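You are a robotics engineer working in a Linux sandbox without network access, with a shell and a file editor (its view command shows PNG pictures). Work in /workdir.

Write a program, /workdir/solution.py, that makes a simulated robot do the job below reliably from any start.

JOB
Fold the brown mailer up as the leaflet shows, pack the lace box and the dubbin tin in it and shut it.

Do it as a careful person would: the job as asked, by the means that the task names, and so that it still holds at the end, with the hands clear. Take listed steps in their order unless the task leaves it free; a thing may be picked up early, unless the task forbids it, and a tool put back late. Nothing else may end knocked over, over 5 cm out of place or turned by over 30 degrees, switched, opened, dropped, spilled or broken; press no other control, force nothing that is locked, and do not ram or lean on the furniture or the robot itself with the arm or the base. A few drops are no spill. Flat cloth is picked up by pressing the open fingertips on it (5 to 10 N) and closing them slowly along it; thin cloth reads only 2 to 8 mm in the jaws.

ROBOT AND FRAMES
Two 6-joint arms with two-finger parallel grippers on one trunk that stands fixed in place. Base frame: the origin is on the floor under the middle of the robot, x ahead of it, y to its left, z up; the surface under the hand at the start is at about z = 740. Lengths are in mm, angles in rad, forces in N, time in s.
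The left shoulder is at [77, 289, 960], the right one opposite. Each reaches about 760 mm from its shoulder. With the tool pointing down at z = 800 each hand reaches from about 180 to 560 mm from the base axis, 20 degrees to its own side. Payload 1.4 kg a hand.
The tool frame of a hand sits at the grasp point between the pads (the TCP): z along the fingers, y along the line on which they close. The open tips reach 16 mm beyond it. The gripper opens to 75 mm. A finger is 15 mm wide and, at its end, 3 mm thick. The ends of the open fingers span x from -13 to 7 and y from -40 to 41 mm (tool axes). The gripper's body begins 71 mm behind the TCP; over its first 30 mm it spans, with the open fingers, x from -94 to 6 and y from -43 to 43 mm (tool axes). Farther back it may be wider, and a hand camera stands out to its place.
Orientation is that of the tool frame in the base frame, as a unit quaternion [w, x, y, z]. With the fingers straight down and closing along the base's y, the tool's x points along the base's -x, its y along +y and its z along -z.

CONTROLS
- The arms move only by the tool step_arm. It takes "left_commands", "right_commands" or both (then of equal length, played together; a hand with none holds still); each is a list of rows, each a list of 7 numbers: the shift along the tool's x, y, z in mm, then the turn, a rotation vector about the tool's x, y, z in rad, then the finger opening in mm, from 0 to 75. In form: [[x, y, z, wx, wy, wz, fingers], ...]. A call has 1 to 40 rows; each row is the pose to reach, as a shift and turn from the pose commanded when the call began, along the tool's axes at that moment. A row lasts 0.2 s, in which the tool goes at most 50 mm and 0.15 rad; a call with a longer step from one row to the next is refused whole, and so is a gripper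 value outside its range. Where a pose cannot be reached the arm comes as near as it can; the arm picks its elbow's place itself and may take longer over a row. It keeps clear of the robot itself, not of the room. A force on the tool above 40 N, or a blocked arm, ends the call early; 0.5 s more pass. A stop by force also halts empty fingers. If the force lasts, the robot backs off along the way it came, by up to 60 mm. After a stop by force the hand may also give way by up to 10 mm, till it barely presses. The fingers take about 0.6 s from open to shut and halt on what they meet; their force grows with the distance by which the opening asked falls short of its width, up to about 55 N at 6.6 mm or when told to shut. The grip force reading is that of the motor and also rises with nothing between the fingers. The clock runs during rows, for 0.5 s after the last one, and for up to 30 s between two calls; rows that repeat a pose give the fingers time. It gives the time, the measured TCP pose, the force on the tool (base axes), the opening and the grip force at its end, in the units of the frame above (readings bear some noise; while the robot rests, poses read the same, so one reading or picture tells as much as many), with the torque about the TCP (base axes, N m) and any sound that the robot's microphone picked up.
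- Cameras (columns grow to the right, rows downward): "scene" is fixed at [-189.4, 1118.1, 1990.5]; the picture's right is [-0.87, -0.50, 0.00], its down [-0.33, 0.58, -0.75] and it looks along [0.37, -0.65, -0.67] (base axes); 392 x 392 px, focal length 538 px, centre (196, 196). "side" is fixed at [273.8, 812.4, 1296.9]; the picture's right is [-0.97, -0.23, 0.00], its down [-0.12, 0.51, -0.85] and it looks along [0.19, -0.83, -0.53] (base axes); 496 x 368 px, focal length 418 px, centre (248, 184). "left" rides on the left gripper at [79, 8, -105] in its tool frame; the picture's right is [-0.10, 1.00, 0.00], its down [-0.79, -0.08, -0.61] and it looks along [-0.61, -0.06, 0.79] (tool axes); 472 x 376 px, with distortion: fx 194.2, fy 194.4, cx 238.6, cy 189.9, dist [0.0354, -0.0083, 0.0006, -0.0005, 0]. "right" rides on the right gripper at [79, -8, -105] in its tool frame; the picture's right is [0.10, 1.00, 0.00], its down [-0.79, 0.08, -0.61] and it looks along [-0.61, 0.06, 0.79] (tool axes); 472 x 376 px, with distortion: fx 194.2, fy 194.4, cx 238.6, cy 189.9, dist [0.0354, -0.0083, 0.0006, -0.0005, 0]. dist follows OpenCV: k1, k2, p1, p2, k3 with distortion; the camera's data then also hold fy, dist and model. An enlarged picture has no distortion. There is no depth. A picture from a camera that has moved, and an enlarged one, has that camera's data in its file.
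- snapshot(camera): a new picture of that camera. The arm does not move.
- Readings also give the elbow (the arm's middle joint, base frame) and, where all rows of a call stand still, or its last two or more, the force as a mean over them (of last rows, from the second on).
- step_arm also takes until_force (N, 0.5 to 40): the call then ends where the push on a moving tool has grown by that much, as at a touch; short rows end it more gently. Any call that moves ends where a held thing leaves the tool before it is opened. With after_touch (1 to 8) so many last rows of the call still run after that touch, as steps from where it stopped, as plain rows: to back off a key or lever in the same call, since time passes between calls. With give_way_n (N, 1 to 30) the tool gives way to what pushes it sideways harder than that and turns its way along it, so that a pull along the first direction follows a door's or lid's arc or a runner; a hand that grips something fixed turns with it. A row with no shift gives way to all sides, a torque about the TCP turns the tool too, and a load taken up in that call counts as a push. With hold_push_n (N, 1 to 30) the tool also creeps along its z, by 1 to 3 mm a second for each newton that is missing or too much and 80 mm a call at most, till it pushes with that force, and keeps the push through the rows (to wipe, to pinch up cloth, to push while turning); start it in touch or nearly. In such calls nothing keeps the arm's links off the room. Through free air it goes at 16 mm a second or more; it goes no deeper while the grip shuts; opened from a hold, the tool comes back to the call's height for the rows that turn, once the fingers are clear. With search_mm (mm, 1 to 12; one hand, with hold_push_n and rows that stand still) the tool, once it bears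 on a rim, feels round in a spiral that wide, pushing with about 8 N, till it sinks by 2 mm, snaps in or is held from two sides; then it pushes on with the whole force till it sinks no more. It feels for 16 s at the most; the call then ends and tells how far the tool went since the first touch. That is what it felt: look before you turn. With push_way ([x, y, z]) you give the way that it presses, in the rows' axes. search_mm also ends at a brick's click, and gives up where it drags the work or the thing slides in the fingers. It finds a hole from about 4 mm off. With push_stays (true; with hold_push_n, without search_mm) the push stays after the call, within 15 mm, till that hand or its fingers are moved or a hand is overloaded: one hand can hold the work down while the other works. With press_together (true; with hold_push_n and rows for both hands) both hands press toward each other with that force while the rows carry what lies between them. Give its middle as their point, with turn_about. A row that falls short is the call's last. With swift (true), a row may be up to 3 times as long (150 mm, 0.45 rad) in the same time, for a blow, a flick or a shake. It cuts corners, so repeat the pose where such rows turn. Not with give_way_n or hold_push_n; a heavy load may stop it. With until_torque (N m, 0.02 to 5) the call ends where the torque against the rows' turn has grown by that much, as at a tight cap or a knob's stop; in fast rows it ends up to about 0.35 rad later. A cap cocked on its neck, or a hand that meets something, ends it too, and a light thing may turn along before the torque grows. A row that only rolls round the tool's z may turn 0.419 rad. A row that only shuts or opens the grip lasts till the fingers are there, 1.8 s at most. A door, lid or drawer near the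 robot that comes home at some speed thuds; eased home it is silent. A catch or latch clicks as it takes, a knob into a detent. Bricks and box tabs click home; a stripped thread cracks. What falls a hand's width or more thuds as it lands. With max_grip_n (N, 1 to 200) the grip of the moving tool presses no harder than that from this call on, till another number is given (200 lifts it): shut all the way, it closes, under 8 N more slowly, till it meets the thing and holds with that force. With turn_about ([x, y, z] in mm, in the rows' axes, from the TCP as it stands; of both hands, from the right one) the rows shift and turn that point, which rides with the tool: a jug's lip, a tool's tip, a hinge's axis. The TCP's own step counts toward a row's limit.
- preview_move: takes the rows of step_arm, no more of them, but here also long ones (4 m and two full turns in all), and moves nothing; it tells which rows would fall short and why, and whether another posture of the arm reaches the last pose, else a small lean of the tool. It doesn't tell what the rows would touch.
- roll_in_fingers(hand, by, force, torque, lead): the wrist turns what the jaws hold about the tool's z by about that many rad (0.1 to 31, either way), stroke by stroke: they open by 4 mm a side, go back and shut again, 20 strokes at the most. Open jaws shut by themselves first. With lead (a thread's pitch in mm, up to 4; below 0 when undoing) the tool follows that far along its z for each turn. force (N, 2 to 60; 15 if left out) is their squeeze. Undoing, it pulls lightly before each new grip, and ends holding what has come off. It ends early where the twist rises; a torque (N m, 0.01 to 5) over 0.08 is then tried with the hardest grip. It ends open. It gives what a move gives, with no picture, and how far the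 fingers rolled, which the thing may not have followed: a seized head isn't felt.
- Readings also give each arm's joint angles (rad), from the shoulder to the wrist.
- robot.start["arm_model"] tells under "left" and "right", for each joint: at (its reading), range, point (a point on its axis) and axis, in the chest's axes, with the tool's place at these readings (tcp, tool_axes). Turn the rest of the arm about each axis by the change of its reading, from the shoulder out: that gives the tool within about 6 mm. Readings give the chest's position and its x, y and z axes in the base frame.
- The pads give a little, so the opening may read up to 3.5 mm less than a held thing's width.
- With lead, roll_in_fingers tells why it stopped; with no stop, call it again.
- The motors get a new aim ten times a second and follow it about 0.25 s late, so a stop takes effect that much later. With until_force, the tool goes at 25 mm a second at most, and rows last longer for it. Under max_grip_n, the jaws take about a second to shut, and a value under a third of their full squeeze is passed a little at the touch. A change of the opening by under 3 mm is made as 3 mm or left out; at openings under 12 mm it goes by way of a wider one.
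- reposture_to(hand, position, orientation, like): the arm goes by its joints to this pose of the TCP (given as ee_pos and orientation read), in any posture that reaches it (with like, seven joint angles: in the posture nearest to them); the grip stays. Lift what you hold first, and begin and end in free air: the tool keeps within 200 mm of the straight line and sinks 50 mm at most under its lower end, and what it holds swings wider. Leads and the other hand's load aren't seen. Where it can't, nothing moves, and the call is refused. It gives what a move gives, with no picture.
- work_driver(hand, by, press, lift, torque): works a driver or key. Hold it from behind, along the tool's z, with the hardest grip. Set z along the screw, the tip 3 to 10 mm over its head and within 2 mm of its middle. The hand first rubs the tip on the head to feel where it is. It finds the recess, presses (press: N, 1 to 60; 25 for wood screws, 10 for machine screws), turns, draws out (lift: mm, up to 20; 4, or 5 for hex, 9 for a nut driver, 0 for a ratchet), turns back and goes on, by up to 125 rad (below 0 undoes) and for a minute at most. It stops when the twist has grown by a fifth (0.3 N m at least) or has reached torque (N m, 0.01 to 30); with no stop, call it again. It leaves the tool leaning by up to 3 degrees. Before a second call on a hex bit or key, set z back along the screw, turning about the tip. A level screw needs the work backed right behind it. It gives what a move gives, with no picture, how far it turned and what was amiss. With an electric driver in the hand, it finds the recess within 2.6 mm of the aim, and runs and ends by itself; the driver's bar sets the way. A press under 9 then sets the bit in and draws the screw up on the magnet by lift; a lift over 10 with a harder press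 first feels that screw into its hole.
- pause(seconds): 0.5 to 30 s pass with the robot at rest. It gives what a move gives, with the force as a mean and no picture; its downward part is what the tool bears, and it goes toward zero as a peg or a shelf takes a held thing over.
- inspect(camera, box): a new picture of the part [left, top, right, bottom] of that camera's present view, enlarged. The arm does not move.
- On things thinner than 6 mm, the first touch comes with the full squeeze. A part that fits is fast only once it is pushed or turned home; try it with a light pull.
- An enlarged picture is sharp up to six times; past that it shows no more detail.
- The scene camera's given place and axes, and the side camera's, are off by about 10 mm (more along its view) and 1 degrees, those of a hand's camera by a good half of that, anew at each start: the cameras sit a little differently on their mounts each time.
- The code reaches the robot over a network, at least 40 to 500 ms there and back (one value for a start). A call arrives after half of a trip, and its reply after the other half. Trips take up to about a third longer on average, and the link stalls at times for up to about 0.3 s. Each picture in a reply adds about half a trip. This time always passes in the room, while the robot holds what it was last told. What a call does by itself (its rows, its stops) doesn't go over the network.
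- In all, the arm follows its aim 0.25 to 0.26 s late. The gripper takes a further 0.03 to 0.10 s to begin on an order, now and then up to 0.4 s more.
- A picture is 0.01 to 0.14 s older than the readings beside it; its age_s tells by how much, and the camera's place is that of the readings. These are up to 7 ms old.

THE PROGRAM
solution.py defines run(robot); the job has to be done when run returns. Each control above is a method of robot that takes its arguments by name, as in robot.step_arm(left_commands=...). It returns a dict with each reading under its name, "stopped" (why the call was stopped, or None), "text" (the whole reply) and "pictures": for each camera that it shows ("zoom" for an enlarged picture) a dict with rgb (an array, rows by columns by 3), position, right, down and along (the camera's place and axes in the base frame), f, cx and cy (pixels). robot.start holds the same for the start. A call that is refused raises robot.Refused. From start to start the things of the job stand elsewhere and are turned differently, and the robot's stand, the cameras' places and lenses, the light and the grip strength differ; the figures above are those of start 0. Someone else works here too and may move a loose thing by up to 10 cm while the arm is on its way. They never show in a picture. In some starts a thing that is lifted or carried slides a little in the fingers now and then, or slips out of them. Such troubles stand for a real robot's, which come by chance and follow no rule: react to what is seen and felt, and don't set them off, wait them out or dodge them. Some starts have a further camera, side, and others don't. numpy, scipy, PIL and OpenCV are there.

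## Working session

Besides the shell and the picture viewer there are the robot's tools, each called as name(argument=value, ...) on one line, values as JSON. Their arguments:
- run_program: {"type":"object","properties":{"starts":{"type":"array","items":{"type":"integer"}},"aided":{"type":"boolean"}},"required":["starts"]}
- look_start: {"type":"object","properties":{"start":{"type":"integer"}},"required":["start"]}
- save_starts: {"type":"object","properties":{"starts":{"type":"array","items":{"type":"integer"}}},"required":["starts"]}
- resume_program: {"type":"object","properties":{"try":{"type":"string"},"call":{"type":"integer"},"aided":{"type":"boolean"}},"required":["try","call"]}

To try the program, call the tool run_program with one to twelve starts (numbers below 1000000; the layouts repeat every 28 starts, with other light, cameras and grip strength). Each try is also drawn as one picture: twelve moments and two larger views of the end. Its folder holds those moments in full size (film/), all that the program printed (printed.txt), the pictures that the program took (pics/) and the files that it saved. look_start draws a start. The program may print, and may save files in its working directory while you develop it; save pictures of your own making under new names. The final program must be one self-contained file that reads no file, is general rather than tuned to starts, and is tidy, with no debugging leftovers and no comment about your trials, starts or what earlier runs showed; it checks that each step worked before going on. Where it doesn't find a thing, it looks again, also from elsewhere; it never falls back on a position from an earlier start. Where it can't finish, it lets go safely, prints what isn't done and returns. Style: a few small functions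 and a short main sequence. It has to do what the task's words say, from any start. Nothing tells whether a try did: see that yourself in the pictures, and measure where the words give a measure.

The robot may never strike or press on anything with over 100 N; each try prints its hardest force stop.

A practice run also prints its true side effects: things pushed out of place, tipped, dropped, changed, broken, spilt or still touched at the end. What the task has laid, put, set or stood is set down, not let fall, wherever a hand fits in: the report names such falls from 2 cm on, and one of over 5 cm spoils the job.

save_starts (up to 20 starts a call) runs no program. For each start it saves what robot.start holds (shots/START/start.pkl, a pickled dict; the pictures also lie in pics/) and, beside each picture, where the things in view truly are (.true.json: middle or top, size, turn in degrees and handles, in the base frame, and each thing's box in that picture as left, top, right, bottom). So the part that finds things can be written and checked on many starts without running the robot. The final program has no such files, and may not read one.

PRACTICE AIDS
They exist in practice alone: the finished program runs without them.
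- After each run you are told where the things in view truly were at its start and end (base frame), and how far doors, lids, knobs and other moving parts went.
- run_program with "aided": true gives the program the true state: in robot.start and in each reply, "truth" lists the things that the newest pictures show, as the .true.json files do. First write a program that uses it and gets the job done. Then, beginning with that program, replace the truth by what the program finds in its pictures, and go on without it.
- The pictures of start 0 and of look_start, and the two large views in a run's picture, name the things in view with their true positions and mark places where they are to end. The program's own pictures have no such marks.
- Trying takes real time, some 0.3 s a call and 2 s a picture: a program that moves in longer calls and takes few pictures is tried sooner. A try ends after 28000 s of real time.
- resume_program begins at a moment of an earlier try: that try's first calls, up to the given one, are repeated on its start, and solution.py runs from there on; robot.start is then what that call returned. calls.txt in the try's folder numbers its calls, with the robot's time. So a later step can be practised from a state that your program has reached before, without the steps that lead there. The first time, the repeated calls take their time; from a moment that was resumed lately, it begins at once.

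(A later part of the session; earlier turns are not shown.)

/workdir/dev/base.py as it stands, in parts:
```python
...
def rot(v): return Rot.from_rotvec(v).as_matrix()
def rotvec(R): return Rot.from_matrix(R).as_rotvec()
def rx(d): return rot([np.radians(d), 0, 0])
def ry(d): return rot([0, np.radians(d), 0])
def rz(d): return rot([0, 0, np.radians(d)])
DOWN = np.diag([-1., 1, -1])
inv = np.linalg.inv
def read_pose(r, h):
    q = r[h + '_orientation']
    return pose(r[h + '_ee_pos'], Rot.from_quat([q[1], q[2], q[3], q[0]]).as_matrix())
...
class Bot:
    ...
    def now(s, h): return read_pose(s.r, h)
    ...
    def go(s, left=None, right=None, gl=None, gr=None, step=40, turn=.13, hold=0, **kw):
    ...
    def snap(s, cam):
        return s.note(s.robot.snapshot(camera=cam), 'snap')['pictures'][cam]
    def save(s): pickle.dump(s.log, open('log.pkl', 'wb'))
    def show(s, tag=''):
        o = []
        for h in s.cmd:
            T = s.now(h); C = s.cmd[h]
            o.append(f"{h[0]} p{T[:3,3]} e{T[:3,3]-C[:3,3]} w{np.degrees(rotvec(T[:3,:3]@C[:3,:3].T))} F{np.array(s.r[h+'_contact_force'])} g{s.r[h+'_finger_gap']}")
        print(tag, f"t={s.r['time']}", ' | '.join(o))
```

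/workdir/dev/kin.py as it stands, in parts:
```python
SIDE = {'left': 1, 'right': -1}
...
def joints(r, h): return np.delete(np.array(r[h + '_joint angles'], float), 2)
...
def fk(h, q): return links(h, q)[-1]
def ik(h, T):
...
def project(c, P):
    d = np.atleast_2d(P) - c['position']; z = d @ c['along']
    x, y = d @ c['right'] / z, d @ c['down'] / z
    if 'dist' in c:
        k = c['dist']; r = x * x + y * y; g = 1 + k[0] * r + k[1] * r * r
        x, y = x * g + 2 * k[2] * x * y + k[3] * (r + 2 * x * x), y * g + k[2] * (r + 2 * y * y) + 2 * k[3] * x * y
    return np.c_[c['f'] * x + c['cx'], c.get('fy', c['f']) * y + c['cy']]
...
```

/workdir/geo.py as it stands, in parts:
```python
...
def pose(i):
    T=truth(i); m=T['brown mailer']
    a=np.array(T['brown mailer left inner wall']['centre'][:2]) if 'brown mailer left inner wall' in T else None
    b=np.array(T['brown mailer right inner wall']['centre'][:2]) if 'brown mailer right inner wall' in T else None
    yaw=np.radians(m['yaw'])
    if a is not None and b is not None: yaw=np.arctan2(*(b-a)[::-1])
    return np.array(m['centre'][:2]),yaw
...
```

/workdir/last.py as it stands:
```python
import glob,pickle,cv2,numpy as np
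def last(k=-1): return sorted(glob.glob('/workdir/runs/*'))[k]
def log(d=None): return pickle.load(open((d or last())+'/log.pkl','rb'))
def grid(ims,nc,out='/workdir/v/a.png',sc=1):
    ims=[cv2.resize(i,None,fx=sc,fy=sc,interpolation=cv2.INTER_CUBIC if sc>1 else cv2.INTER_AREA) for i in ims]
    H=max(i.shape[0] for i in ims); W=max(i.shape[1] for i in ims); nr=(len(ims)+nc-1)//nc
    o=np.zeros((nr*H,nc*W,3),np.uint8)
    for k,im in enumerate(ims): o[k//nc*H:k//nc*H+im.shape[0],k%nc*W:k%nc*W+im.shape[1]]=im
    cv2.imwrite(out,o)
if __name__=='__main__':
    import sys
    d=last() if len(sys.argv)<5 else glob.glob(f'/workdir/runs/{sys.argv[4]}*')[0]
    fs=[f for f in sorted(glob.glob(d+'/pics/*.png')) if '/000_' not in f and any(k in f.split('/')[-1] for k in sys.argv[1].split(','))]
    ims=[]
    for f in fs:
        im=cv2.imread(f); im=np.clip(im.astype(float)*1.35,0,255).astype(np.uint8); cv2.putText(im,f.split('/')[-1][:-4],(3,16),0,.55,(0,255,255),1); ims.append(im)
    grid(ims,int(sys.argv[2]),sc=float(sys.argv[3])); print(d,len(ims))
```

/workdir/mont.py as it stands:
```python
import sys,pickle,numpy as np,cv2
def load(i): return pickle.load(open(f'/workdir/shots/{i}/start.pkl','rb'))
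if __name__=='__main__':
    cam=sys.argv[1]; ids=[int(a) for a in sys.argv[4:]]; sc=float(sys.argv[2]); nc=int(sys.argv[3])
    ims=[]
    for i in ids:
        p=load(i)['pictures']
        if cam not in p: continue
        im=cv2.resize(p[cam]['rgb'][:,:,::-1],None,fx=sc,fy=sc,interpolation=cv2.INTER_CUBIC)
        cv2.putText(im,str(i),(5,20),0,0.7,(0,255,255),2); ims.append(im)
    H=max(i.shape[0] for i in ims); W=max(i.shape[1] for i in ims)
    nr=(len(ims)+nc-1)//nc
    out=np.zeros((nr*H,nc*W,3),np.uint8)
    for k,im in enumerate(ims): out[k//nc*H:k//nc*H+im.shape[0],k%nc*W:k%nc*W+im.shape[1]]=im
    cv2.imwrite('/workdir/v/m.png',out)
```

run_program(starts=[0])

```text
start 0: the program ran to its end; ended at 21 s after 22 calls; force stops 0; side effects: none; picture: runs/005_start0/film.png
truly, at the start (base frame, mm): brown mailer middle [411.0, -49.0, 741.0], turned -98.0 degrees; lace box middle [647.0, -268.0, 748.0], turned -96.0 degrees; brown mailer inside top [415.0, -50.0, 743.0], turned -98.0 degrees; dubbin tin middle [428.0, 370.0, 749.0], turned 167.0 degrees; brown mailer left front ear middle [340.0, 84.0, 741.0], turned to -0.0 degrees (shut 90.0, open 0.0); brown mailer left wall top middle [435.0, 114.0, 741.0], turned to 0.0 degrees (shut 90.0, open 0.0); brown mailer left outer wall middle [430.0, 80.0, 741.0], turned to -0.0 degrees (shut 90.0, open 0.0); brown mailer left inner wall middle [440.0, 148.0, 741.0], turned to 0.0 degrees (shut 90.0, open 0.0); brown mailer front wall middle [322.0, -36.0, 741.0], turned to 0.0 degrees (shut 90.0, open 0.0); brown mailer left back ear middle [517.0, 58.0, 741.0], turned to 0.0 degrees (shut 90.0, open 0.0); brown mailer back wall middle [501.0, -62.0, 741.0], turned to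 -0.0 degrees (shut 90.0, open 0.0); brown mailer right front ear middle [305.0, -156.0, 741.0], turned to -0.0 degrees (shut 90.0, open 0.0); brown mailer right inner wall middle [382.0, -246.0, 741.0], turned to 0.0 degrees (shut 90.0, open 0.0); brown mailer left lid wing middle [605.0, 34.0, 741.0], turned to 0.0 degrees (shut 90.0, open 0.0); brown mailer right outer wall middle [392.0, -178.0, 741.0], turned to -0.0 degrees (shut 90.0, open 0.0); brown mailer right wall top middle [387.0, -212.0, 741.0], turned to 0.0 degrees (shut 90.0, open 0.0)
truly, at the end (base frame, mm): brown mailer middle [411.0, -49.0, 741.0], turned -98.0 degrees; lace box middle [647.0, -268.0, 748.0], turned -96.0 degrees; brown mailer inside top [415.0, -50.0, 743.0], turned -98.0 degrees; dubbin tin middle [428.0, 370.0, 749.0], turned 167.0 degrees; brown mailer right inner wall middle [382.0, -246.0, 741.0], turned to 0.0 degrees (shut 90.0, open 0.0); brown mailer right wall top middle [387.0, -212.0, 741.0], turned to 0.0 degrees (shut 90.0, open 0.0); brown mailer right outer wall middle [392.0, -178.0, 741.0], turned to -0.0 degrees (shut 90.0, open 0.0); brown mailer right front ear middle [305.0, -156.0, 741.0], turned to -0.0 degrees (shut 90.0, open 0.0); brown mailer left inner wall middle [440.0, 148.0, 741.0], turned to 0.0 degrees (shut 90.0, open 0.0); brown mailer right back ear middle [482.0, -182.0, 741.0], turned to 0.0 degrees (shut 90.0, open 0.0)
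truly, parts that move: brown mailer left front ear turns from 90 (shut) to 0 (open) degrees: -0 at the start, -0 to -0 on the way, -0 at the end; brown mailer left wall top turns from 90 (shut) to 0 (open) degrees: 0 at the start, 0 to 0 on the way, 0 at the end; brown mailer left outer wall turns from 90 (shut) to 0 (open) degrees: -0 at the start, -0 to -0 on the way, -0 at the end; brown mailer left inner wall turns from 90 (shut) to 0 (open) degrees: 0 at the start, 0 to 0 on the way, 0 at the end; brown mailer front wall turns from 90 (shut) to 0 (open) degrees: 0 at the start, 0 to 0 on the way, 0 at the end; brown mailer left back ear turns from 90 (shut) to 0 (open) degrees: 0 at the start, 0 to 0 on the way, 0 at the end; brown mailer back wall turns from 90 (shut) to 0 (open) degrees: -0 at the start, -0 to -0 on the way, -0 at the end; brown mailer right front ear turns from 90 (shut) to 0 (open) degrees: -0 at the start, -0 to -0 on the way, -0 at the end
(array([0.2, 0.3, 1.8, 1.2, 2.1, 0.3]), np.float64(0.2962161566035437))
 t=2.6 l p[329.6 330.6 929.8] e[-0.4  0.6 -0.2] w[-0.3  0.2  0. ] F[-0.2  0.1  1.3] g0.0 | r p[ 323.5 -532.8  952.6] e[-0.1 -0.1  0.1] w[0. 0. 0.] F[-1.   0.2 -0.4] g75.0
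(array([ 0.3,  0.3,  1.9,  1.2,  2.1, -0.9]), np.float64(0.3244807197242783))
 t=6.4 l p[329.9 330.9 930.4] e[-0.1  0.9  0.4] w[0.2 0.  0.3] F[ 1.6 -1.1 -0.5] g0.0 | r p[ 323.5 -532.8  952.6] e[-0.1 -0.1  0.1] w[0. 0. 0.] F[0.1 0.4 0.5] g75.0
(array([ 0.3,  0.3,  1.9,  1.2,  2.1, -0.9]), np.float64(0.3244807197242783))
 t=8.6 l p[329.9 330.6 930. ] e[-0.1  0.6  0. ] w[0.2 0.1 0.2] F[ 0.3  0.3 -0.7] g74.8 | r p[ 323.5 -532.8  952.5] e[-0.1 -0.1  0. ] w[0. 0. 0.] F[ 0.5 -0.7 -0.4] g75.0
(array([0.1, 0.1, 2. , 1.2, 2.1, 1.8]), np.float64(0.23642333540089955))
 t=14.8 l p[330.6 330.4 930. ] e[0.6 0.4 0. ] w[-0.1  0.1 -0.1] F[ 0.6 -0.5 -0.6] g74.8 | r p[ 323.5 -532.8  952.5] e[-0.1 -0.1  0. ] w[0. 0. 0.] F[-0.6  0.7  0.8] g75.0
(array([0.1, 0.1, 2. , 1.2, 2.1, 1.8]), np.float64(0.23642333540089955))
 t=17.0 l p[329.8 330.2 930.2] e[-0.2  0.2  0.2] w[-0.1  0.   0.2] F[ 1.8 -0.8 -0.3] g0.0 | r p[ 323.5 -532.8  952.5] e[-0.1 -0.1  0. ] w[0. 0. 0.] F[-0.9  0.  -0.5] g75.0
```

```bash
cd /workdir; python3 last.py zoom 4 1
```

```text
/workdir/runs/005_start0 16
```

View /workdir/v/a.png

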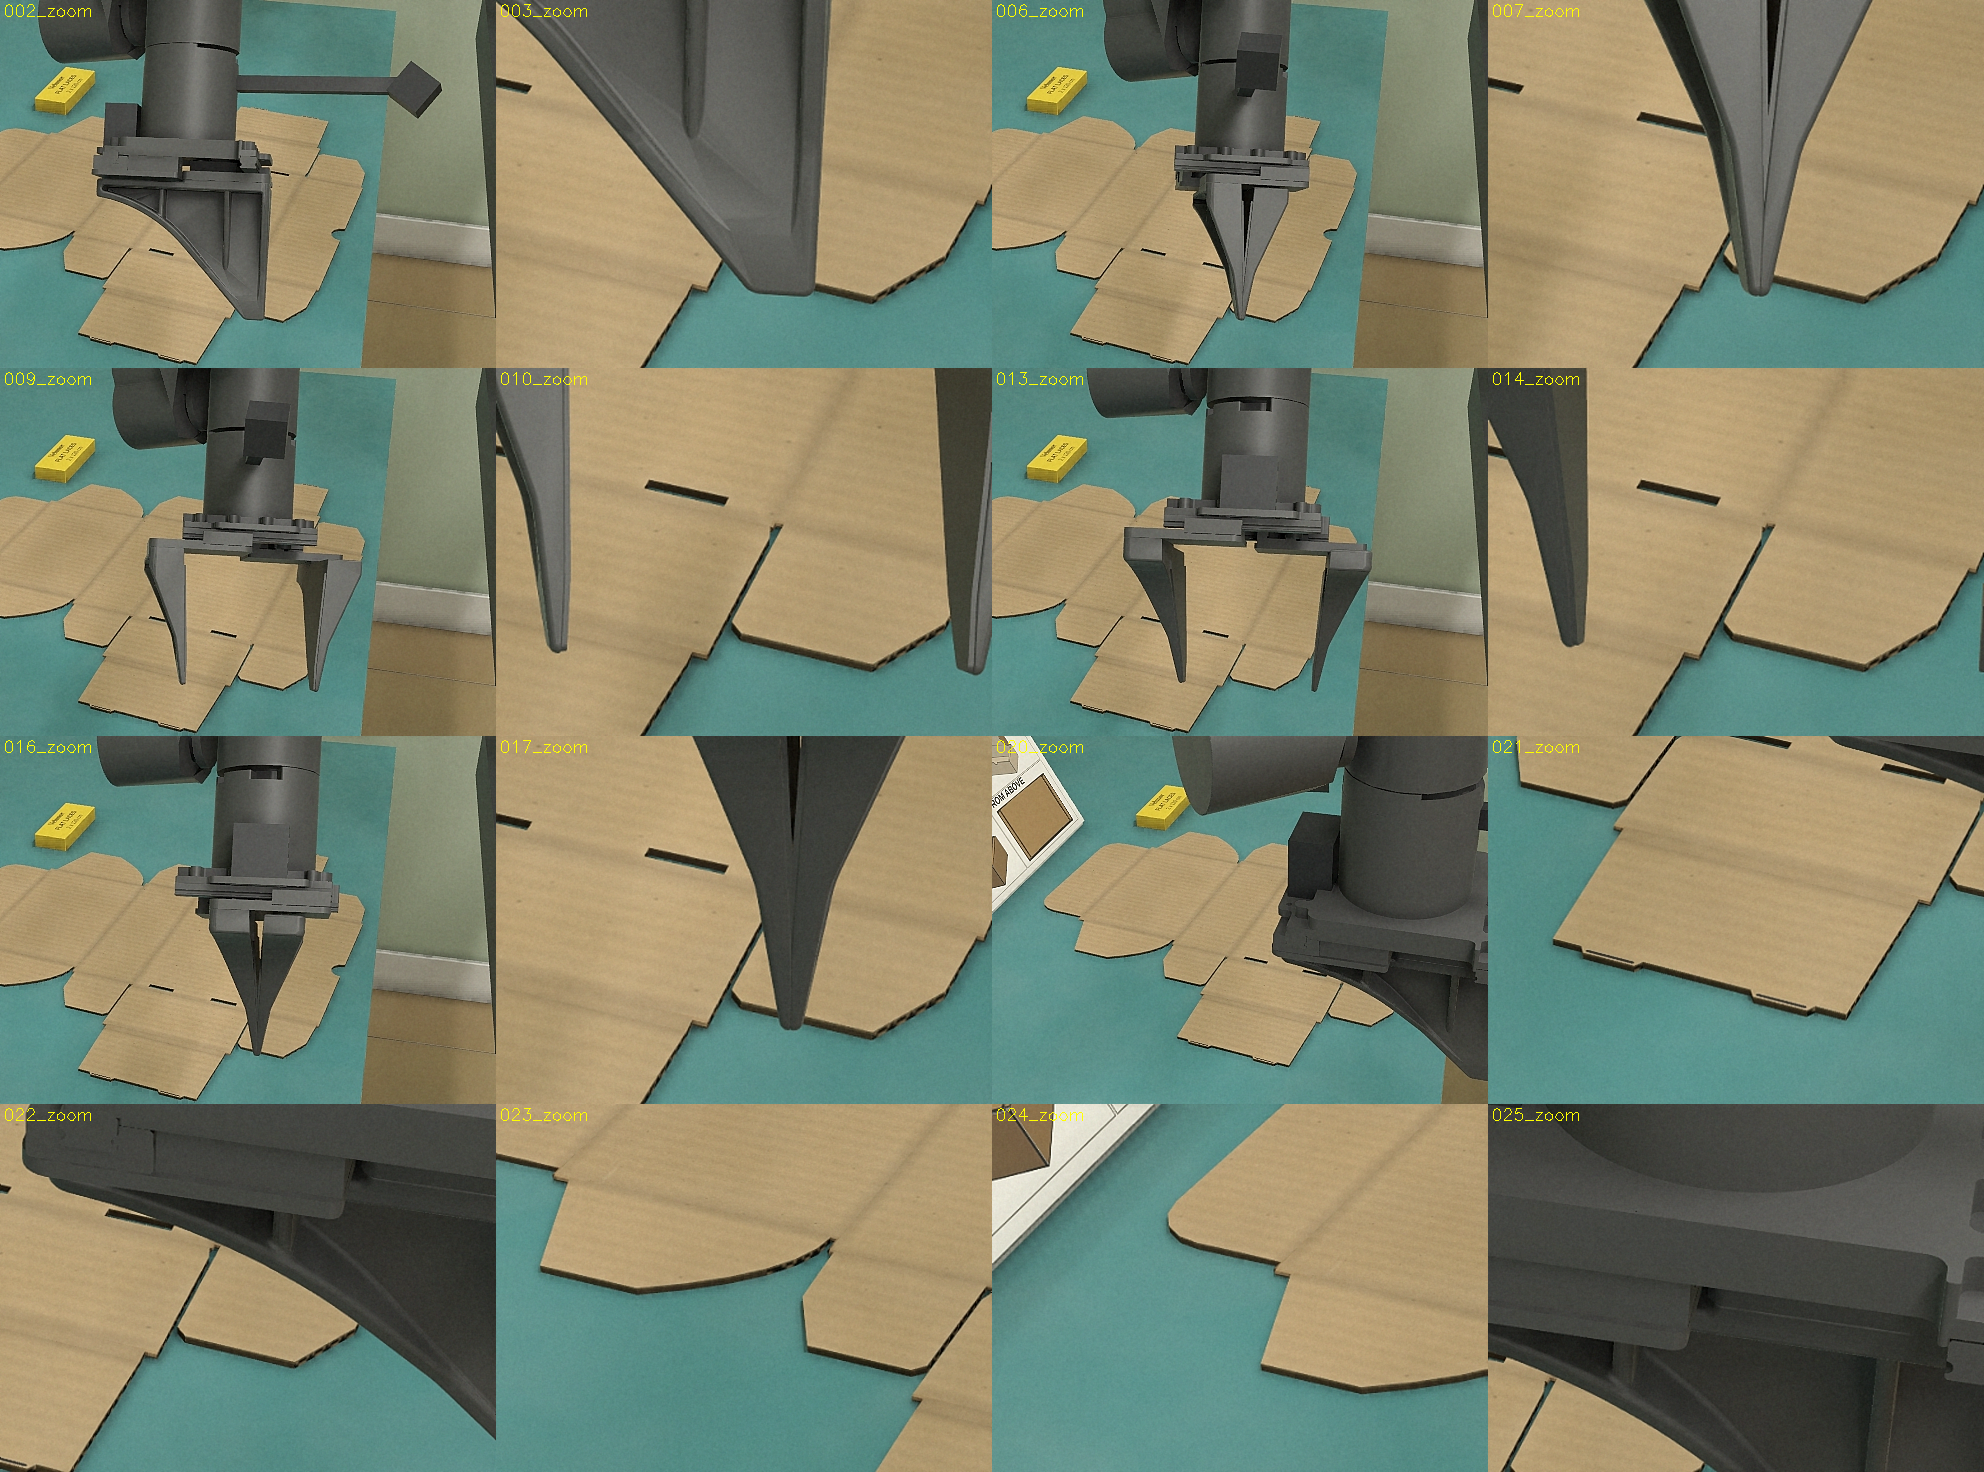

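```bash
cd /workdir; cat > dev/blank.py <<'E'
HALF = np.array([(0, -111), (7, -113.5), (11, -122), (95, -122), (95, -120), (126, -118), (150, -103), (150, -65), (146, -61), (98, -61), (98, -59),
                 (161, -59), (161, -55), (229, -55), (229, -43), (233, -42), (233, -22), (229, -21), (229, 21), (233, 22), (233, 42), (229, 43), (229, 55), (161, 55), (161, 59),
                 (98, 59), (98, 61), (146, 61), (150, 65), (150, 103), (126, 118), (95, 120), (88, 123), (110, 138), (128, 160), (141, 186), (141, 218), (88, 232), (88, 236), (85, 237), (85, 280), (81, 289), (72, 293), (0, 293)], float)
OUTLINE = np.vstack([HALF, (HALF * [-1, 1])[-2:0:-1]])
E
cat > t.py <<'E'
for f in 'base kin blank'.split(): exec(open(f'dev/{f}.py').read())
from geo import pose as tpose
from mont import load
from scipy.optimize import least_squares
from scipy.ndimage import map_coordinates as mc, gaussian_filter as gf
def samples(poly,step=4):
    P=[];N=[]
    for a,b in zip(poly,np.roll(poly,-1,0)):
        L=np.linalg.norm(b-a); n=max(1,int(L/step)); d=(b-a)/L
        if L<8: continue
        for k in range(n): P.append(a+(b-a)*(k+.5)/n); N.append([d[1],-d[0]])
    return np.array(P),np.array(N)
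def fit(c,M):
    im=gf(c['rgb'].astype(float),(.7,.7,0)); g=im[...,1]+im[...,2]-2*im[...,0]; g=(im[...,0]-im[...,1])/(im.sum(2)+30)
    P,N=samples(OUTLINE); P=np.c_[P,np.zeros(len(P))]; N=np.c_[N,np.zeros(len(P))]
    W=lambda M,P:P@M[:3,:3].T+M[:3,3]
    for R in (14,10,6,4,3,2,2):
        u=project(c,W(M,P)); t=project(c,W(M,P+np.cross([0,0,1],N)))-u; n=np.c_[t[:,1],-t[:,0]]; n/=np.linalg.norm(n,axis=1)[:,None]; n*=np.sign(((project(c,W(M,P+N))-u)*n).sum(1))[:,None]
        s=np.arange(-R,R+.1,.25); q=u[:,None]+n[:,None]*s[None,:,None]
        G=lambda q:mc(g,[q[...,1],q[...,0]],order=1,cval=np.nan)
        d=G(q-n[:,None])-G(q+n[:,None]); ok=~np.isnan(d).any(1); d=np.nan_to_num(d); k=d.argmax(1); ok&=d.max(1)>.05
        tgt=q[np.arange(len(q)),k]
        f=lambda x:((project(c,W(M@pose(x[:3],rot(x[3:]/200)),P))-tgt)*n).sum(1)[ok]
        r=least_squares(lambda x:np.r_[f(x),x*.02],np.zeros(6),loss='soft_l1',f_scale=.5); M=M@pose(r.x[:3],rot(r.x[3:]/200))
    print(ok.sum(),np.median(np.abs(r.fun)))
    return M
S=3.
xs,ys=np.meshgrid(np.arange(-250,250,1/S),np.arange(305,-135,-1/S)); G=np.c_[xs.ravel(),ys.ravel(),np.zeros(xs.size)]
acc=[]
if __name__=='__main__':
  for i,cam in [(17,'scene'),(2,'scene'),(13,'scene'),(25,'scene'),(3,'scene'),(7,'scene'),(5,'scene'),(15,'scene'),(24,'scene'),(19,'scene'),(23,'scene'),(4,'scene'),(6,'scene')]:
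    c=load(i)['pictures'][cam]; p,yaw=tpose(i); M=fit(c,pose([*p,743],rot([0,0,yaw])))
    u=project(c,G@M[:3,:3].T+M[:3,3]).astype(np.float32).reshape(*xs.shape,2)
    im=cv2.remap(c['rgb'],u[...,0],u[...,1],cv2.INTER_CUBIC); acc+= [im,im[:,::-1]]
  im=np.median(acc,0); im=np.clip((im-40)*2,0,255).astype(np.uint8)[:,:,::-1].copy()
  px=lambda P:np.round((np.array(P)*[1,-1]+[250,305])*S).astype(np.int32)
  for x in range(0,250,10):
    for y in range(-130,300,10): cv2.circle(im,tuple(px([x,y])),2 if x%50==0 and y%50==0 else 1,(255,255,255) if x%50==0 or y%50==0 else (0,0,0),-1)
  cv2.polylines(im,[px(HALF*[-1,1])],False,(0,0,255),1)
  cv2.imwrite('v/a.png',im)
E
python3 t.py
```

```text
406 0.26114372825340126
377 0.26848199689231117
368 0.4922923918450113
383 0.485505818811828
360 0.2561718859162473
397 0.26505588719861917
345 0.4893250841631688
408 0.25517841055967494
392 0.25541547011899557
405 0.2572177073625971
409 0.25284771579639925
374 0.2708818763825912
405 0.2582614413664449
```

View /workdir/v/a.png

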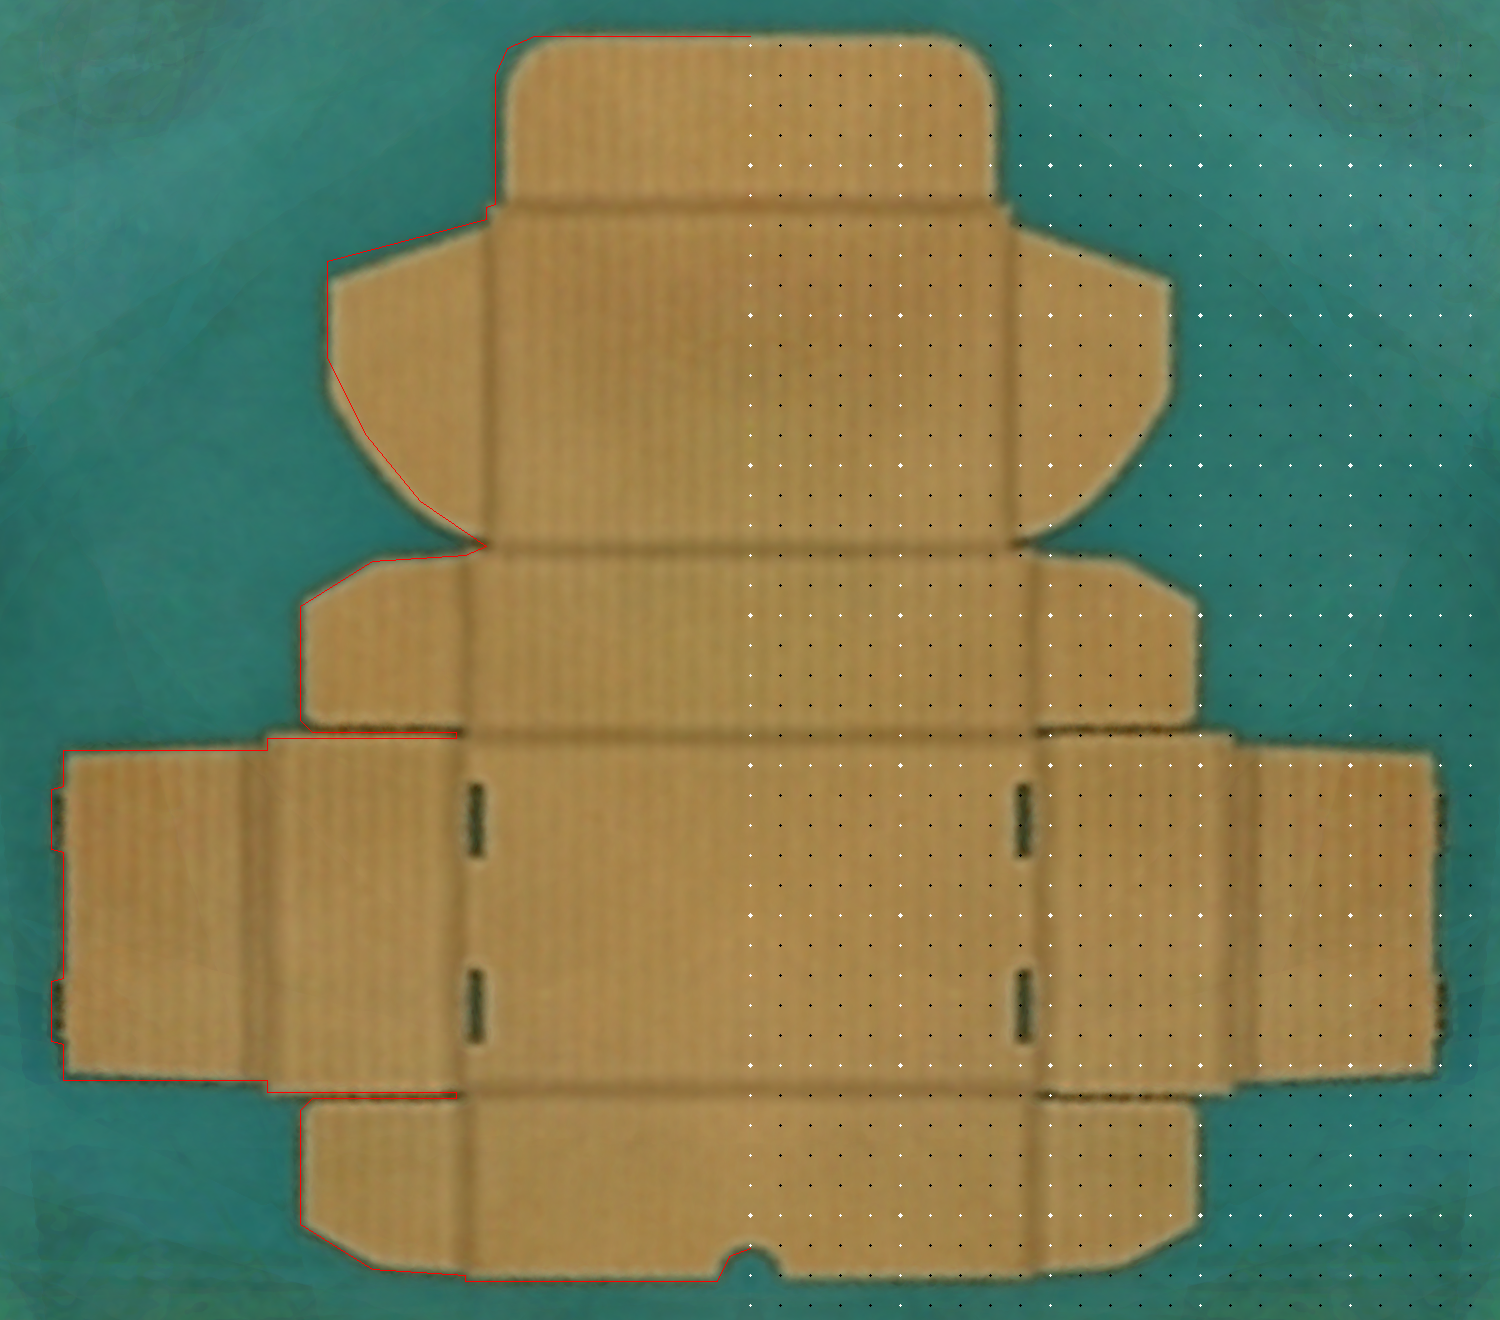

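```bash
cd /workdir; cat > dev/blank.py <<'E'
HALF = np.array([(0, -111), (7, -113.5), (10.5, -121.7), (95, -121.7), (95, -120), (125, -118), (150, -103.5), (150, -66), (146, -62), (98, -62), (98, -60.3),
                 (161.5, -60.3), (161.5, -56.8), (229, -53.8), (229, -43), (232, -42), (232, -22), (229, -21), (229, 21), (232, 22), (232, 42), (229, 43), (229, 53.8), (161.5, 56.8), (161.5, 60.3),
                 (98, 60.3), (98, 62), (146, 62), (150, 66), (150, 103.5), (125, 118), (95, 120), (88, 123), (101, 128.5), (113, 137.5), (128, 153.5), (141, 173), (141, 212), (88, 229), (87.5, 236.4), (82, 236.4), (82, 275), (80, 283), (76, 289), (70, 292.5), (63, 293.5), (0, 293.5)], float)
OUTLINE = np.vstack([HALF, (HALF * [-1, 1])[-2:0:-1]])
E
cat >> dev/kin.py <<'E'
def jpath(h, A, B):
    a, c = ik(h, A)[0], ik(h, B)[0]; n = int(np.abs(a - c).max() / .1) + 1
    return [fk(h, a + (c - a) * (k + 1) / n) for k in range(n)]
E
cat > dev/e3.py <<'E'
def run(robot):
    b=Bot(robot); rng=np.random.default_rng(1)
    m=[t for t in robot.start['truth'] if t['name']=='brown mailer'][0]; C=np.array(m['centre'])
    for h,o in (('left','right'),('right','left')):
        b.go(**{o:jpath(o,b.cmd[o],pose([300,SIDE[o]*450,950],DOWN))},gl=0,gr=0)
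        n=0
        while n<22:
            R=rx(rng.uniform(-50,50))@ry(rng.uniform(-40,40))@rz(rng.uniform(-120,120))@DOWN
            T=pose([rng.uniform(250,480),rng.uniform(-100,250),rng.uniform(800,920)],R)
            if ik(h,T)[1]<.1: continue
            cam=(T@[79,0,-105,1])[:3]; v=R@[-.3,0,.95]
            hit=cam+v*(740-cam[2])/v[2]
            if v[2]>-.55 or np.linalg.norm(hit-C)>130 or cam[0]<200: continue
            P=jpath(h,b.cmd[h],T)
            pts=np.array([(X@[*p,1])[:3] for X in P for p in ([0,0,16],[-94,0,-71],[100,0,-120])])
            if pts[:,2].min()<775 or pts[:,0].max()>560 or pts[:,0].min()<190: continue
            b.go(**{h:P},hold=2); b.snap(h); n+=1
            if np.linalg.norm((b.now(h)-T)[:3,3])>6: b.show('off'); b.cmd[h]=b.now(h)
    b.save()
E
cat dev/base.py dev/kin.py dev/e3.py > solution.py
```

```text
(no output)
```

run_program(starts=[13,41,2], aided=true)

```text
start 13: the simulator could not run this start; take another

start 41: the program ran to its end; ended at 167 s after 90 calls; force stops 0; side effects: none; picture: runs/006_start41/film.png
truly, at the start (base frame, mm): brown mailer middle [391.0, 108.0, 741.0], turned -96.0 degrees; lace box middle [450.0, -204.0, 748.0], turned 176.0 degrees; brown mailer inside top [394.0, 108.0, 743.0], turned -96.0 degrees; dubbin tin middle [441.0, 453.0, 749.0], turned -129.0 degrees; brown mailer right inner wall middle [369.0, -90.0, 741.0], turned to 0.0 degrees (shut 90.0, open 0.0); brown mailer right wall top middle [373.0, -56.0, 741.0], turned to 0.0 degrees (shut 90.0, open 0.0); brown mailer right outer wall middle [376.0, -21.0, 741.0], turned to -0.0 degrees (shut 90.0, open 0.0); brown mailer right front ear middle [289.0, -3.0, 741.0],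 turned to -0.0 degrees (shut 90.0, open 0.0); brown mailer right back ear middle [466.0, -22.0, 741.0], turned to 0.0 degrees (shut 90.0, open 0.0); brown mailer left front ear middle [315.0, 238.0, 741.0], turned to -0.0 degrees (shut 90.0, open 0.0); brown mailer front wall middle [301.0, 118.0, 741.0], turned to 0.0 degrees (shut 90.0, open 0.0); brown mailer left wall top middle [408.0, 272.0, 741.0], turned to 0.0 degrees (shut 90.0, open 0.0); brown mailer left inner wall middle [412.0, 306.0, 741.0], turned to 0.0 degrees (shut 90.0, open 0.0); brown mailer left outer wall middle [405.0, 238.0, 741.0], turned to -0.0 degrees (shut 90.0, open 0.0); brown mailer back wall middle [481.0, 98.0, 741.0], turned to -0.0 degrees (shut 90.0, open 0.0); brown mailer right lid wing middle [558.0, -21.0, 741.0], turned to 0.0 degrees (shut 90.0, open 0.0)
truly, at the end (base frame, mm): brown mailer middle [391.0, 108.0, 741.0], turned -96.0 degrees; lace box middle [450.0, -204.0, 748.0], turned 176.0 degrees; brown mailer inside top [394.0, 108.0, 743.0], turned -96.0 degrees; dubbin tin middle [441.0, 453.0, 749.0], turned -129.0 degrees; brown mailer right outer wall middle [376.0, -21.0, 741.0], turned to -0.0 degrees (shut 90.0, open 0.0); brown mailer right back ear middle [466.0, -22.0, 741.0], turned to 0.0 degrees (shut 90.0, open 0.0); brown mailer right wall top middle [373.0, -56.0, 741.0], turned to 0.0 degrees (shut 90.0, open 0.0); brown mailer right inner wall middle [369.0, -90.0, 741.0], turned to 0.0 degrees (shut 90.0, open 0.0); brown mailer right front ear middle [289.0, -3.0, 741.0], turned to -0.0 degrees (shut 90.0, open 0.0); brown mailer right lid wing middle [558.0, -21.0, 741.0], turned to 0.0 degrees (shut 90.0, open 0.0); brown mailer back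 wall middle [481.0, 98.0, 741.0], turned to -0.0 degrees (shut 90.0, open 0.0); brown mailer lid middle [569.0, 89.0, 741.0], turned to -0.0 degrees (shut 90.0, open 0.0); brown mailer front wall middle [301.0, 118.0, 741.0], turned to 0.0 degrees (shut 90.0, open 0.0); brown mailer tuck flap middle [654.0, 80.0, 741.0], turned to -0.0 degrees (shut 90.0, open 0.0); brown mailer left back ear middle [492.0, 219.0, 741.0], turned to 0.0 degrees (shut 90.0, open 0.0); brown mailer left inner wall middle [412.0, 306.0, 741.0], turned to 0.0 degrees (shut 90.0, open 0.0)
truly, parts that move: brown mailer right inner wall turns from 90 (shut) to 0 (open) degrees: 0 at the start, 0 to 0 on the way, 0 at the end; brown mailer right wall top turns from 90 (shut) to 0 (open) degrees: 0 at the start, 0 to 0 on the way, 0 at the end; brown mailer right outer wall turns from 90 (shut) to 0 (open) degrees: -0 at the start, -0 to -0 on the way, -0 at the end; brown mailer right front ear turns from 90 (shut) to 0 (open) degrees: -0 at the start, -0 to -0 on the way, -0 at the end; brown mailer right back ear turns from 90 (shut) to 0 (open) degrees: 0 at the start, 0 to 0 on the way, 0 at the end; brown mailer left front ear turns from 90 (shut) to 0 (open) degrees: -0 at the start, -0 to -0 on the way, -0 at the end; brown mailer front wall turns from 90 (shut) to 0 (open) degrees: 0 at the start, 0 to 0 on the way, 0 at the end; brown mailer left wall top turns from 90 (shut) to 0 (open) degrees: 0 at the start, 0 to 0 on the way, 0 at the end

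start 2: the program ran to its end; ended at 184 s after 90 calls; force stops 0; side effects: none; picture: runs/006_start2/film.png
truly, at the start (base frame, mm): brown mailer middle [452.0, 69.0, 741.0], turned -95.0 degrees; lace box middle [356.0, -232.0, 748.0], turned -14.0 degrees; brown mailer inside top [456.0, 69.0, 743.0], turned -95.0 degrees; dubbin tin middle [345.0, 272.0, 749.0], turned -42.0 degrees; brown mailer right front ear middle [353.0, -44.0, 741.0], turned to -0.0 degrees (shut 90.0, open 0.0); brown mailer left front ear middle [374.0, 198.0, 741.0], turned to -0.0 degrees (shut 90.0, open 0.0); brown mailer right wall top middle [438.0, -95.0, 741.0], turned to 0.0 degrees (shut 90.0, open 0.0); brown mailer right outer wall middle [441.0, -60.0, 741.0], turned to -0.0 degrees (shut 90.0, open 0.0); brown mailer right inner wall middle [435.0, -129.0, 741.0], turned to 0.0 degrees (shut 90.0, open 0.0); brown mailer left outer wall middle [464.0, 199.0, 741.0], turned to -0.0 degrees (shut 90.0, open 0.0); brown mailer left wall top middle [467.0, 233.0, 741.0], turned to 0.0 degrees (shut 90.0, open 0.0); brown mailer front wall middle [363.0, 77.0, 741.0], turned to 0.0 degrees (shut 90.0, open 0.0); brown mailer left inner wall middle [469.0, 268.0, 741.0], turned to 0.0 degrees (shut 90.0, open 0.0); brown mailer right back ear middle [531.0, -59.0, 741.0], turned to 0.0 degrees (shut 90.0, open 0.0); brown mailer left back ear middle [552.0, 182.0, 741.0], turned to 0.0 degrees (shut 90.0, open 0.0); brown mailer back wall middle [543.0, 61.0, 741.0], turned to -0.0 degrees (shut 90.0, open 0.0)
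truly, at the end (base frame, mm): brown mailer middle [452.0, 69.0, 741.0], turned -95.0 degrees; lace box middle [356.0, -232.0, 748.0], turned -14.0 degrees; brown mailer inside top [456.0, 69.0, 743.0], turned -95.0 degrees; dubbin tin middle [345.0, 272.0, 749.0], turned -42.0 degrees; brown mailer front wall middle [363.0, 77.0, 741.0], turned to 0.0 degrees (shut 90.0, open 0.0); brown mailer left front ear middle [374.0, 198.0, 741.0], turned to -0.0 degrees (shut 90.0, open 0.0); brown mailer right front ear middle [353.0, -44.0, 741.0], turned to -0.0 degrees (shut 90.0, open 0.0); brown mailer left outer wall middle [464.0, 199.0, 741.0], turned to -0.0 degrees (shut 90.0, open 0.0); brown mailer right outer wall middle [441.0, -60.0, 741.0], turned to -0.0 degrees (shut 90.0, open 0.0); brown mailer left wall top middle [467.0, 233.0, 741.0], turned to 0.0 degrees (shut 90.0, open 0.0); brown mailer back wall middle [543.0, 61.0, 741.0], turned to -0.0 degrees (shut 90.0, open 0.0); brown mailer right wall top middle [438.0, -95.0, 741.0], turned to 0.0 degrees (shut 90.0, open 0.0); brown mailer left inner wall middle [469.0, 268.0, 741.0], turned to 0.0 degrees (shut 90.0, open 0.0); brown mailer left back ear middle [552.0, 182.0, 741.0], turned to 0.0 degrees (shut 90.0, open 0.0); brown mailer right inner wall middle [435.0, -129.0, 741.0], turned to 0.0 degrees (shut 90.0, open 0.0); brown mailer right back ear middle [531.0, -59.0, 741.0], turned to 0.0 degrees (shut 90.0, open 0.0)
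truly, parts that move: brown mailer right front ear turns from 90 (shut) to 0 (open) degrees: -0 at the start, -0 to -0 on the way, -0 at the end; brown mailer left front ear turns from 90 (shut) to 0 (open) degrees: -0 at the start, -0 to -0 on the way, -0 at the end; brown mailer right wall top turns from 90 (shut) to 0 (open) degrees: 0 at the start, 0 to 0 on the way, 0 at the end; brown mailer right outer wall turns from 90 (shut) to 0 (open) degrees: -0 at the start, -0 to -0 on the way, -0 at the end; brown mailer right inner wall turns from 90 (shut) to 0 (open) degrees: 0 at the start, 0 to 0 on the way, 0 at the end; brown mailer left outer wall turns from 90 (shut) to 0 (open) degrees: -0 at the start, -0 to -0 on the way, -0 at the end; brown mailer left wall top turns from 90 (shut) to 0 (open) degrees: 0 at the start, 0 to 0 on the way, 0 at the end; brown mailer front wall turns from 90 (shut) to 0 (open) degrees: 0 at the start, 0 to 0 on the way, 0 at the end
```

```bash
cd /workdir; cat > dev/vis.py <<'E'
from scipy.optimize import least_squares
from scipy.ndimage import map_coordinates
def apply(T, P): return np.asarray(P, float) @ T[:3, :3].T + T[:3, 3]
def cam_pose(c): return pose(c['position'], Rot.from_matrix(np.c_[c['right'], c['down'], c['along']]).as_matrix())
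def pixels(c, P):
    z = np.maximum(P[..., 2], 1.); x, y = P[..., 0] / z, P[..., 1] / z
    if 'dist' in c:
        k = c['dist']; r = np.minimum(x * x + y * y, 3.); g = 1 + k[0] * r + k[1] * r * r
        x, y = x * g + 2 * k[2] * x * y + k[3] * (r + 2 * x * x), y * g + k[2] * (r + 2 * y * y) + 2 * k[3] * x * y
    return np.stack([c['f'] * x + c['cx'] - .5, c.get('fy', c['f']) * y + c['cy'] - .5], -1)
def sample(im, u): return map_coordinates(im, [u[..., 1], u[..., 0]], order=1, cval=np.nan)
def rim(poly, step=4.):
    P, N = [], []
    for a, b in zip(poly, np.roll(poly, -1, 0)):
        L = np.linalg.norm(b - a); n = int(L / step)
        if L < 8 or abs(abs(a[1] + b[1]) - 122) < 4: continue
        P += [[*(a + (b - a) * (k + .5) / n), 0] for k in range(n)]; N += [[(b - a)[1] / L, (a - b)[0] / L, 0]] * n
    return np.array(P), np.array(N)
def shades(c):
    im = cv2.GaussianBlur(c['rgb'].astype(np.float32), (0, 0), .6)
    return (im[..., 0] - im[..., 1]) / (im.sum(2) + 20), im[..., 0]
def twist(x, L=200.): return pose(x[:3], rot(x[3:6] / L))
def find_rim(c, maps, X, P, N, R):
    hue, red = maps; A = apply(X, P)
    u = pixels(c, A); t = pixels(c, apply(X, P + np.cross([0, 0, 1], N))) - u
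    n = np.c_[t[:, 1], -t[:, 0]] / (np.linalg.norm(t, axis=1)[:, None] + 1e-9)
    n *= np.sign(((pixels(c, apply(X, P + N)) - u) * n).sum(1))[:, None]
    s = np.arange(-R - 4, R + 4.1, .5); q = u[:, None] + n[:, None] * s[None, :, None]
    H, D = sample(hue, q), sample(red, q)
    ok = (H[:, 2:-14] > .02) & (H[:, 16:] < -.05)
    d = np.where(ok, (D[:, 7:-9] - D[:, 9:-7]) / D[:, 7:-9], 0); d = np.nan_to_num(d)
    k = np.clip(d.argmax(1), 1, d.shape[1] - 2); i = np.arange(len(k))
    a, b, e = d[i, k - 1], d[i, k], d[i, k + 1]
    off = s[k + 8] + .25 * np.clip((a - e) / np.minimum(a - 2 * b + e, -1e-6), -1, 1)
    good = (b > .08) & (A[:, 2] > 20)
    return good, u + n * off[:, None], n
def fit_rim(c, X, radii=(26, 20, 14, 10, 6, 4, 3, 2)):
    maps = shades(c); P, N = rim(OUTLINE)
    for R in radii:
        ok, q, n = find_rim(c, maps, X, P, N, R)
        f = lambda x: ((pixels(c, apply(twist(x) @ X, P[ok])) - q[ok]) * n[ok]).sum(1)
        r = least_squares(lambda x: np.r_[f(x), x * np.repeat([R * .1 if R > 5 else .02, .02], 3)], np.zeros(6), loss='cauchy', f_scale=R / 5)
        X = twist(r.x) @ X
    return X, P[ok], q[ok], n[ok], r.fun[:-6]
E
cat > t.py <<'E'
for f in 'base kin blank vis'.split(): exec(open(f'dev/{f}.py').read())
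from geo import pose as tpose
from last import *
for st in (41,2):
  p,yaw=tpose(st%28); M=pose([*p,743],rot([0,0,yaw])); ims=[]; D=[]
  for e in log(f'runs/006_start{st}'):
    if e['tag']!='snap': continue
    h,c=list(e['r']['pictures'].items())[0]
    X0=inv(cam_pose(c))@M; X,P,q,n,res=fit_rim(c,X0)
    E=X0@inv(X); mount=inv(read_pose(e['last'],h))@cam_pose(c)
    if st==41: print(h,len(P),round(res.std(),2),E[:3,3],np.degrees(rotvec(E[:3,:3])),mount[:3,3],np.degrees(rotvec(mount[:3,:3])))
    im=c['rgb'][:,:,::-1].copy()
    for u in pixels(c,apply(X,rim(OUTLINE)[0])): 
        if np.abs(u).max()<999: cv2.circle(im,tuple(np.round(u).astype(int)),1,(0,0,255),-1)
    ims.append(im); D.append((h,joints(e['last'],h),{k:v for k,v in c.items() if k!='rgb'},X,P,q,n,res,mount))
  pickle.dump((M,D),open(f'cal{st}.pkl','wb'))
  if st==41: grid(ims[:20],5,sc=.7)
E
python3 t.py
```

```text
left 245 0.45 [-0.4  0.2  5.7] [-0.9  1.1 -0.3] [  79.9    8.5 -104.5] [-28.4 -31.3  91.9]
left 182 0.54 [-2.1 -2.   1.8] [ 0.3  1.5 -0.2] [  80.3    8.1 -105.1] [-28.4 -31.3  91.8]
left 170 0.48 [ 2.1  2.6 -1.1] [ 1.1  1.2 -0.9] [  79.8    7.3 -104.2] [-28.3 -31.4  91.9]
left 223 0.43 [ 4.2 -0.9  1.7] [1.4 0.2 0.2] [  79.6    7.6 -105.2] [-28.4 -31.6  91.8]
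left 206 0.51 [ 2.  -1.8 -2.7] [ 1.  -0.5 -1.7] [  78.6    7.1 -104.8] [-28.5 -31.5  91.7]
left 100 0.34 [ 2.5 -2.2 -5.1] [ 1.7 -0.1 -1.6] [  78.6    7.3 -104.4] [-28.3 -31.4  91.9]
left 251 0.48 [-0.   0.7  1.9] [ 0.8  1.3 -0.6] [  80.2    7.8 -104.5] [-28.3 -31.3  91.7]
left 139 0.43 [0.7 0.5 4.8] [-0.4  1.1 -0.2] [  80.2    8.3 -104.9] [-28.5 -31.3  91.9]
left 157 0.29 [ 5.3  0.5 -3.7] [ 1.6  1.2 -0.8] [  79.6    7.3 -104.5] [-28.3 -31.5  91.8]
left 186 0.48 [2.  2.7 2.1] [ 0.4  1.7 -0.4] [  80.2    7.4 -104.3] [-28.4 -31.3  91.9]
left 189 0.47 [4.9 0.7 1.2] [ 1.   1.1 -0.1] [  80.2    7.5 -104.5] [-28.4 -31.4  91.8]
left 134 0.25 [ 2.9  1.  -1.4] [ 1.5  1.1 -0.7] [  79.3    7.5 -104.5] [-28.2 -31.4  91.8]
left 279 0.34 [ 0.2 -2.6  6.4] [-0.8  0.7  0.1] [  79.9    8.2 -105.2] [-28.2 -31.3  91.9]
left 117 0.43 [-2.   1.5  0. ] [-0.4  1.1 -0.6] [  80.2    7.7 -104.2] [-28.4 -31.4  91.9]
left 174 0.53 [-4.3 -0.7  0.3] [-0.3  1.1 -0.6] [  79.7    8.5 -104.3] [-28.5 -31.3  91.9]
left 243 0.4 [-0.8 -0.   3.5] [-0.3  1.2 -0.2] [  80.3    8.2 -105. ] [-28.3 -31.4  91.8]
left 214 0.4 [0.4 1.1 1.4] [ 0.6  1.4 -0.4] [  80.1    7.7 -104.6] [-28.3 -31.3  91.8]
left 176 0.49 [ 4.6  2.1 -2.3] [ 1.   0.8 -0.9] [  79.5    7.  -104.5] [-28.3 -31.3  91.8]
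left 176 0.41 [ 3.9 -1.   2.8] [0.9 0.9 0.4] [  80.3    7.1 -104.8] [-28.5 -31.4  91.8]
left 136 0.28 [-3.4 -0.7  1.7] [-0.7  0.4 -0.5] [  79.9    8.6 -104.8] [-28.3 -31.5  91.9]
left 267 0.35 [-2.  -2.2  5.5] [-0.8  0.6 -0.3] [  80.4    7.9 -104.9] [-28.4 -31.4  91.8]
left 263 0.39 [ 2.  -2.5  3.3] [-0.   1.   0.4] [  80.1    8.2 -105. ] [-28.4 -31.4  91.8]
right 175 0.34 [ 0.3 -1.5 14.1] [-1.2  2.5 -3.1] [  79.4   -6.6 -103.9] [-30.5 -27.8  81.1]
right 170 0.44 [-3.7 -6.4 11.1] [-1.   3.4 -3. ] [  79.8   -7.5 -103.8] [-30.6 -27.7  81.2]
right 176 0.36 [-2.1 -4.  12.5] [-1.2  2.6 -3.5] [  79.3   -7.  -104. ] [-30.5 -27.7  81.2]
right 225 0.37 [ 0.3 -3.4 13.9] [-1.3  2.6 -3. ] [  79.    -6.6 -104.2] [-30.5 -27.6  81.2]
right 233 0.47 [-7.  -5.4  9.2] [-0.2  3.9 -2.8] [  79.4   -8.2 -103.8] [-30.5 -27.9  81.2]
right 199 0.33 [-1.1 -3.1 12.1] [-1.2  2.6 -2.8] [  79.4   -6.4 -104.2] [-30.4 -27.7  81.1]
right 116 0.34 [-3.   0.5 12.4] [-0.4  2.  -3.8] [  78.9   -7.2 -103.8] [-30.5 -27.6  81.2]
right 198 0.31 [-1.6 -4.6 12.6] [-1.3  2.8 -2.7] [  79.7   -6.9 -104.1] [-30.5 -27.7  81.2]
right 117 0.25 [-3.3  0.8 13.4] [-0.4  2.2 -3.7] [  78.6   -6.8 -104. ] [-30.5 -27.6  81.3]
right 114 0.26 [-0.8 -0.9 13.3] [-1.1  2.  -3.5] [  78.6   -6.7 -104.2] [-30.6 -27.6  81.2]
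right 256 0.3 [-2.2  0.5 12. ] [-1.3  2.4 -3.6] [  79.3   -6.7 -104.1] [-30.4 -27.7  81.1]
right 160 0.37 [-4.  -0.3 12.7] [-0.3  1.5 -3.9] [  78.4   -7.8 -103.8] [-30.6 -27.7  81.2]
right 246 0.31 [ 0.8 -3.2 13.2] [-1.4  2.5 -2.2] [  79.4   -6.2 -104.4] [-30.4 -27.6  81.2]
right 184 0.28 [-4.8 -5.2 12.8] [-1.6  3.2 -4.1] [  79.6   -7.8 -103.9] [-30.6 -27.7  81.3]
right 174 0.41 [-2.3 -4.2 13.3] [-1.2  2.6 -3.7] [  79.7   -7.4 -103.4] [-30.6 -27.9  81.3]
right 201 0.36 [-5.3 -2.1  5.5] [ 0.3  3.8 -2.5] [  79.6   -8.5 -104.8] [-30.6 -27.8  81.1]
right 144 0.47 [-6.7 -3.   9.7] [-0.7  3.7 -2.8] [  80.1   -7.9 -103.6] [-30.5 -27.9  81.2]
right 230 0.37 [-10.   -4.8   9.8] [-0.2  3.9 -3.3] [  79.4   -8.1 -103.7] [-30.6 -27.8  81.2]
right 163 0.39 [-5.6 -4.5  8.7] [-0.3  3.5 -2.6] [  80.2   -8.  -104. ] [-30.5 -27.8  81.2]
right 267 0.32 [-0.7 -4.1 13.3] [-1.3  2.7 -2.6] [  79.6   -6.7 -104.2] [-30.5 -27.6  81.2]
right 196 0.34 [-4.3 -5.   6.9] [-0.3  3.7 -2.7] [  80.2   -8.  -104.1] [-30.6 -27.8  81.2]
right 182 0.3 [-5.6 -4.6  9.8] [-1.1  3.6 -3.4] [  79.4   -8.2 -103.7] [-30.6 -27.8  81.2]
```

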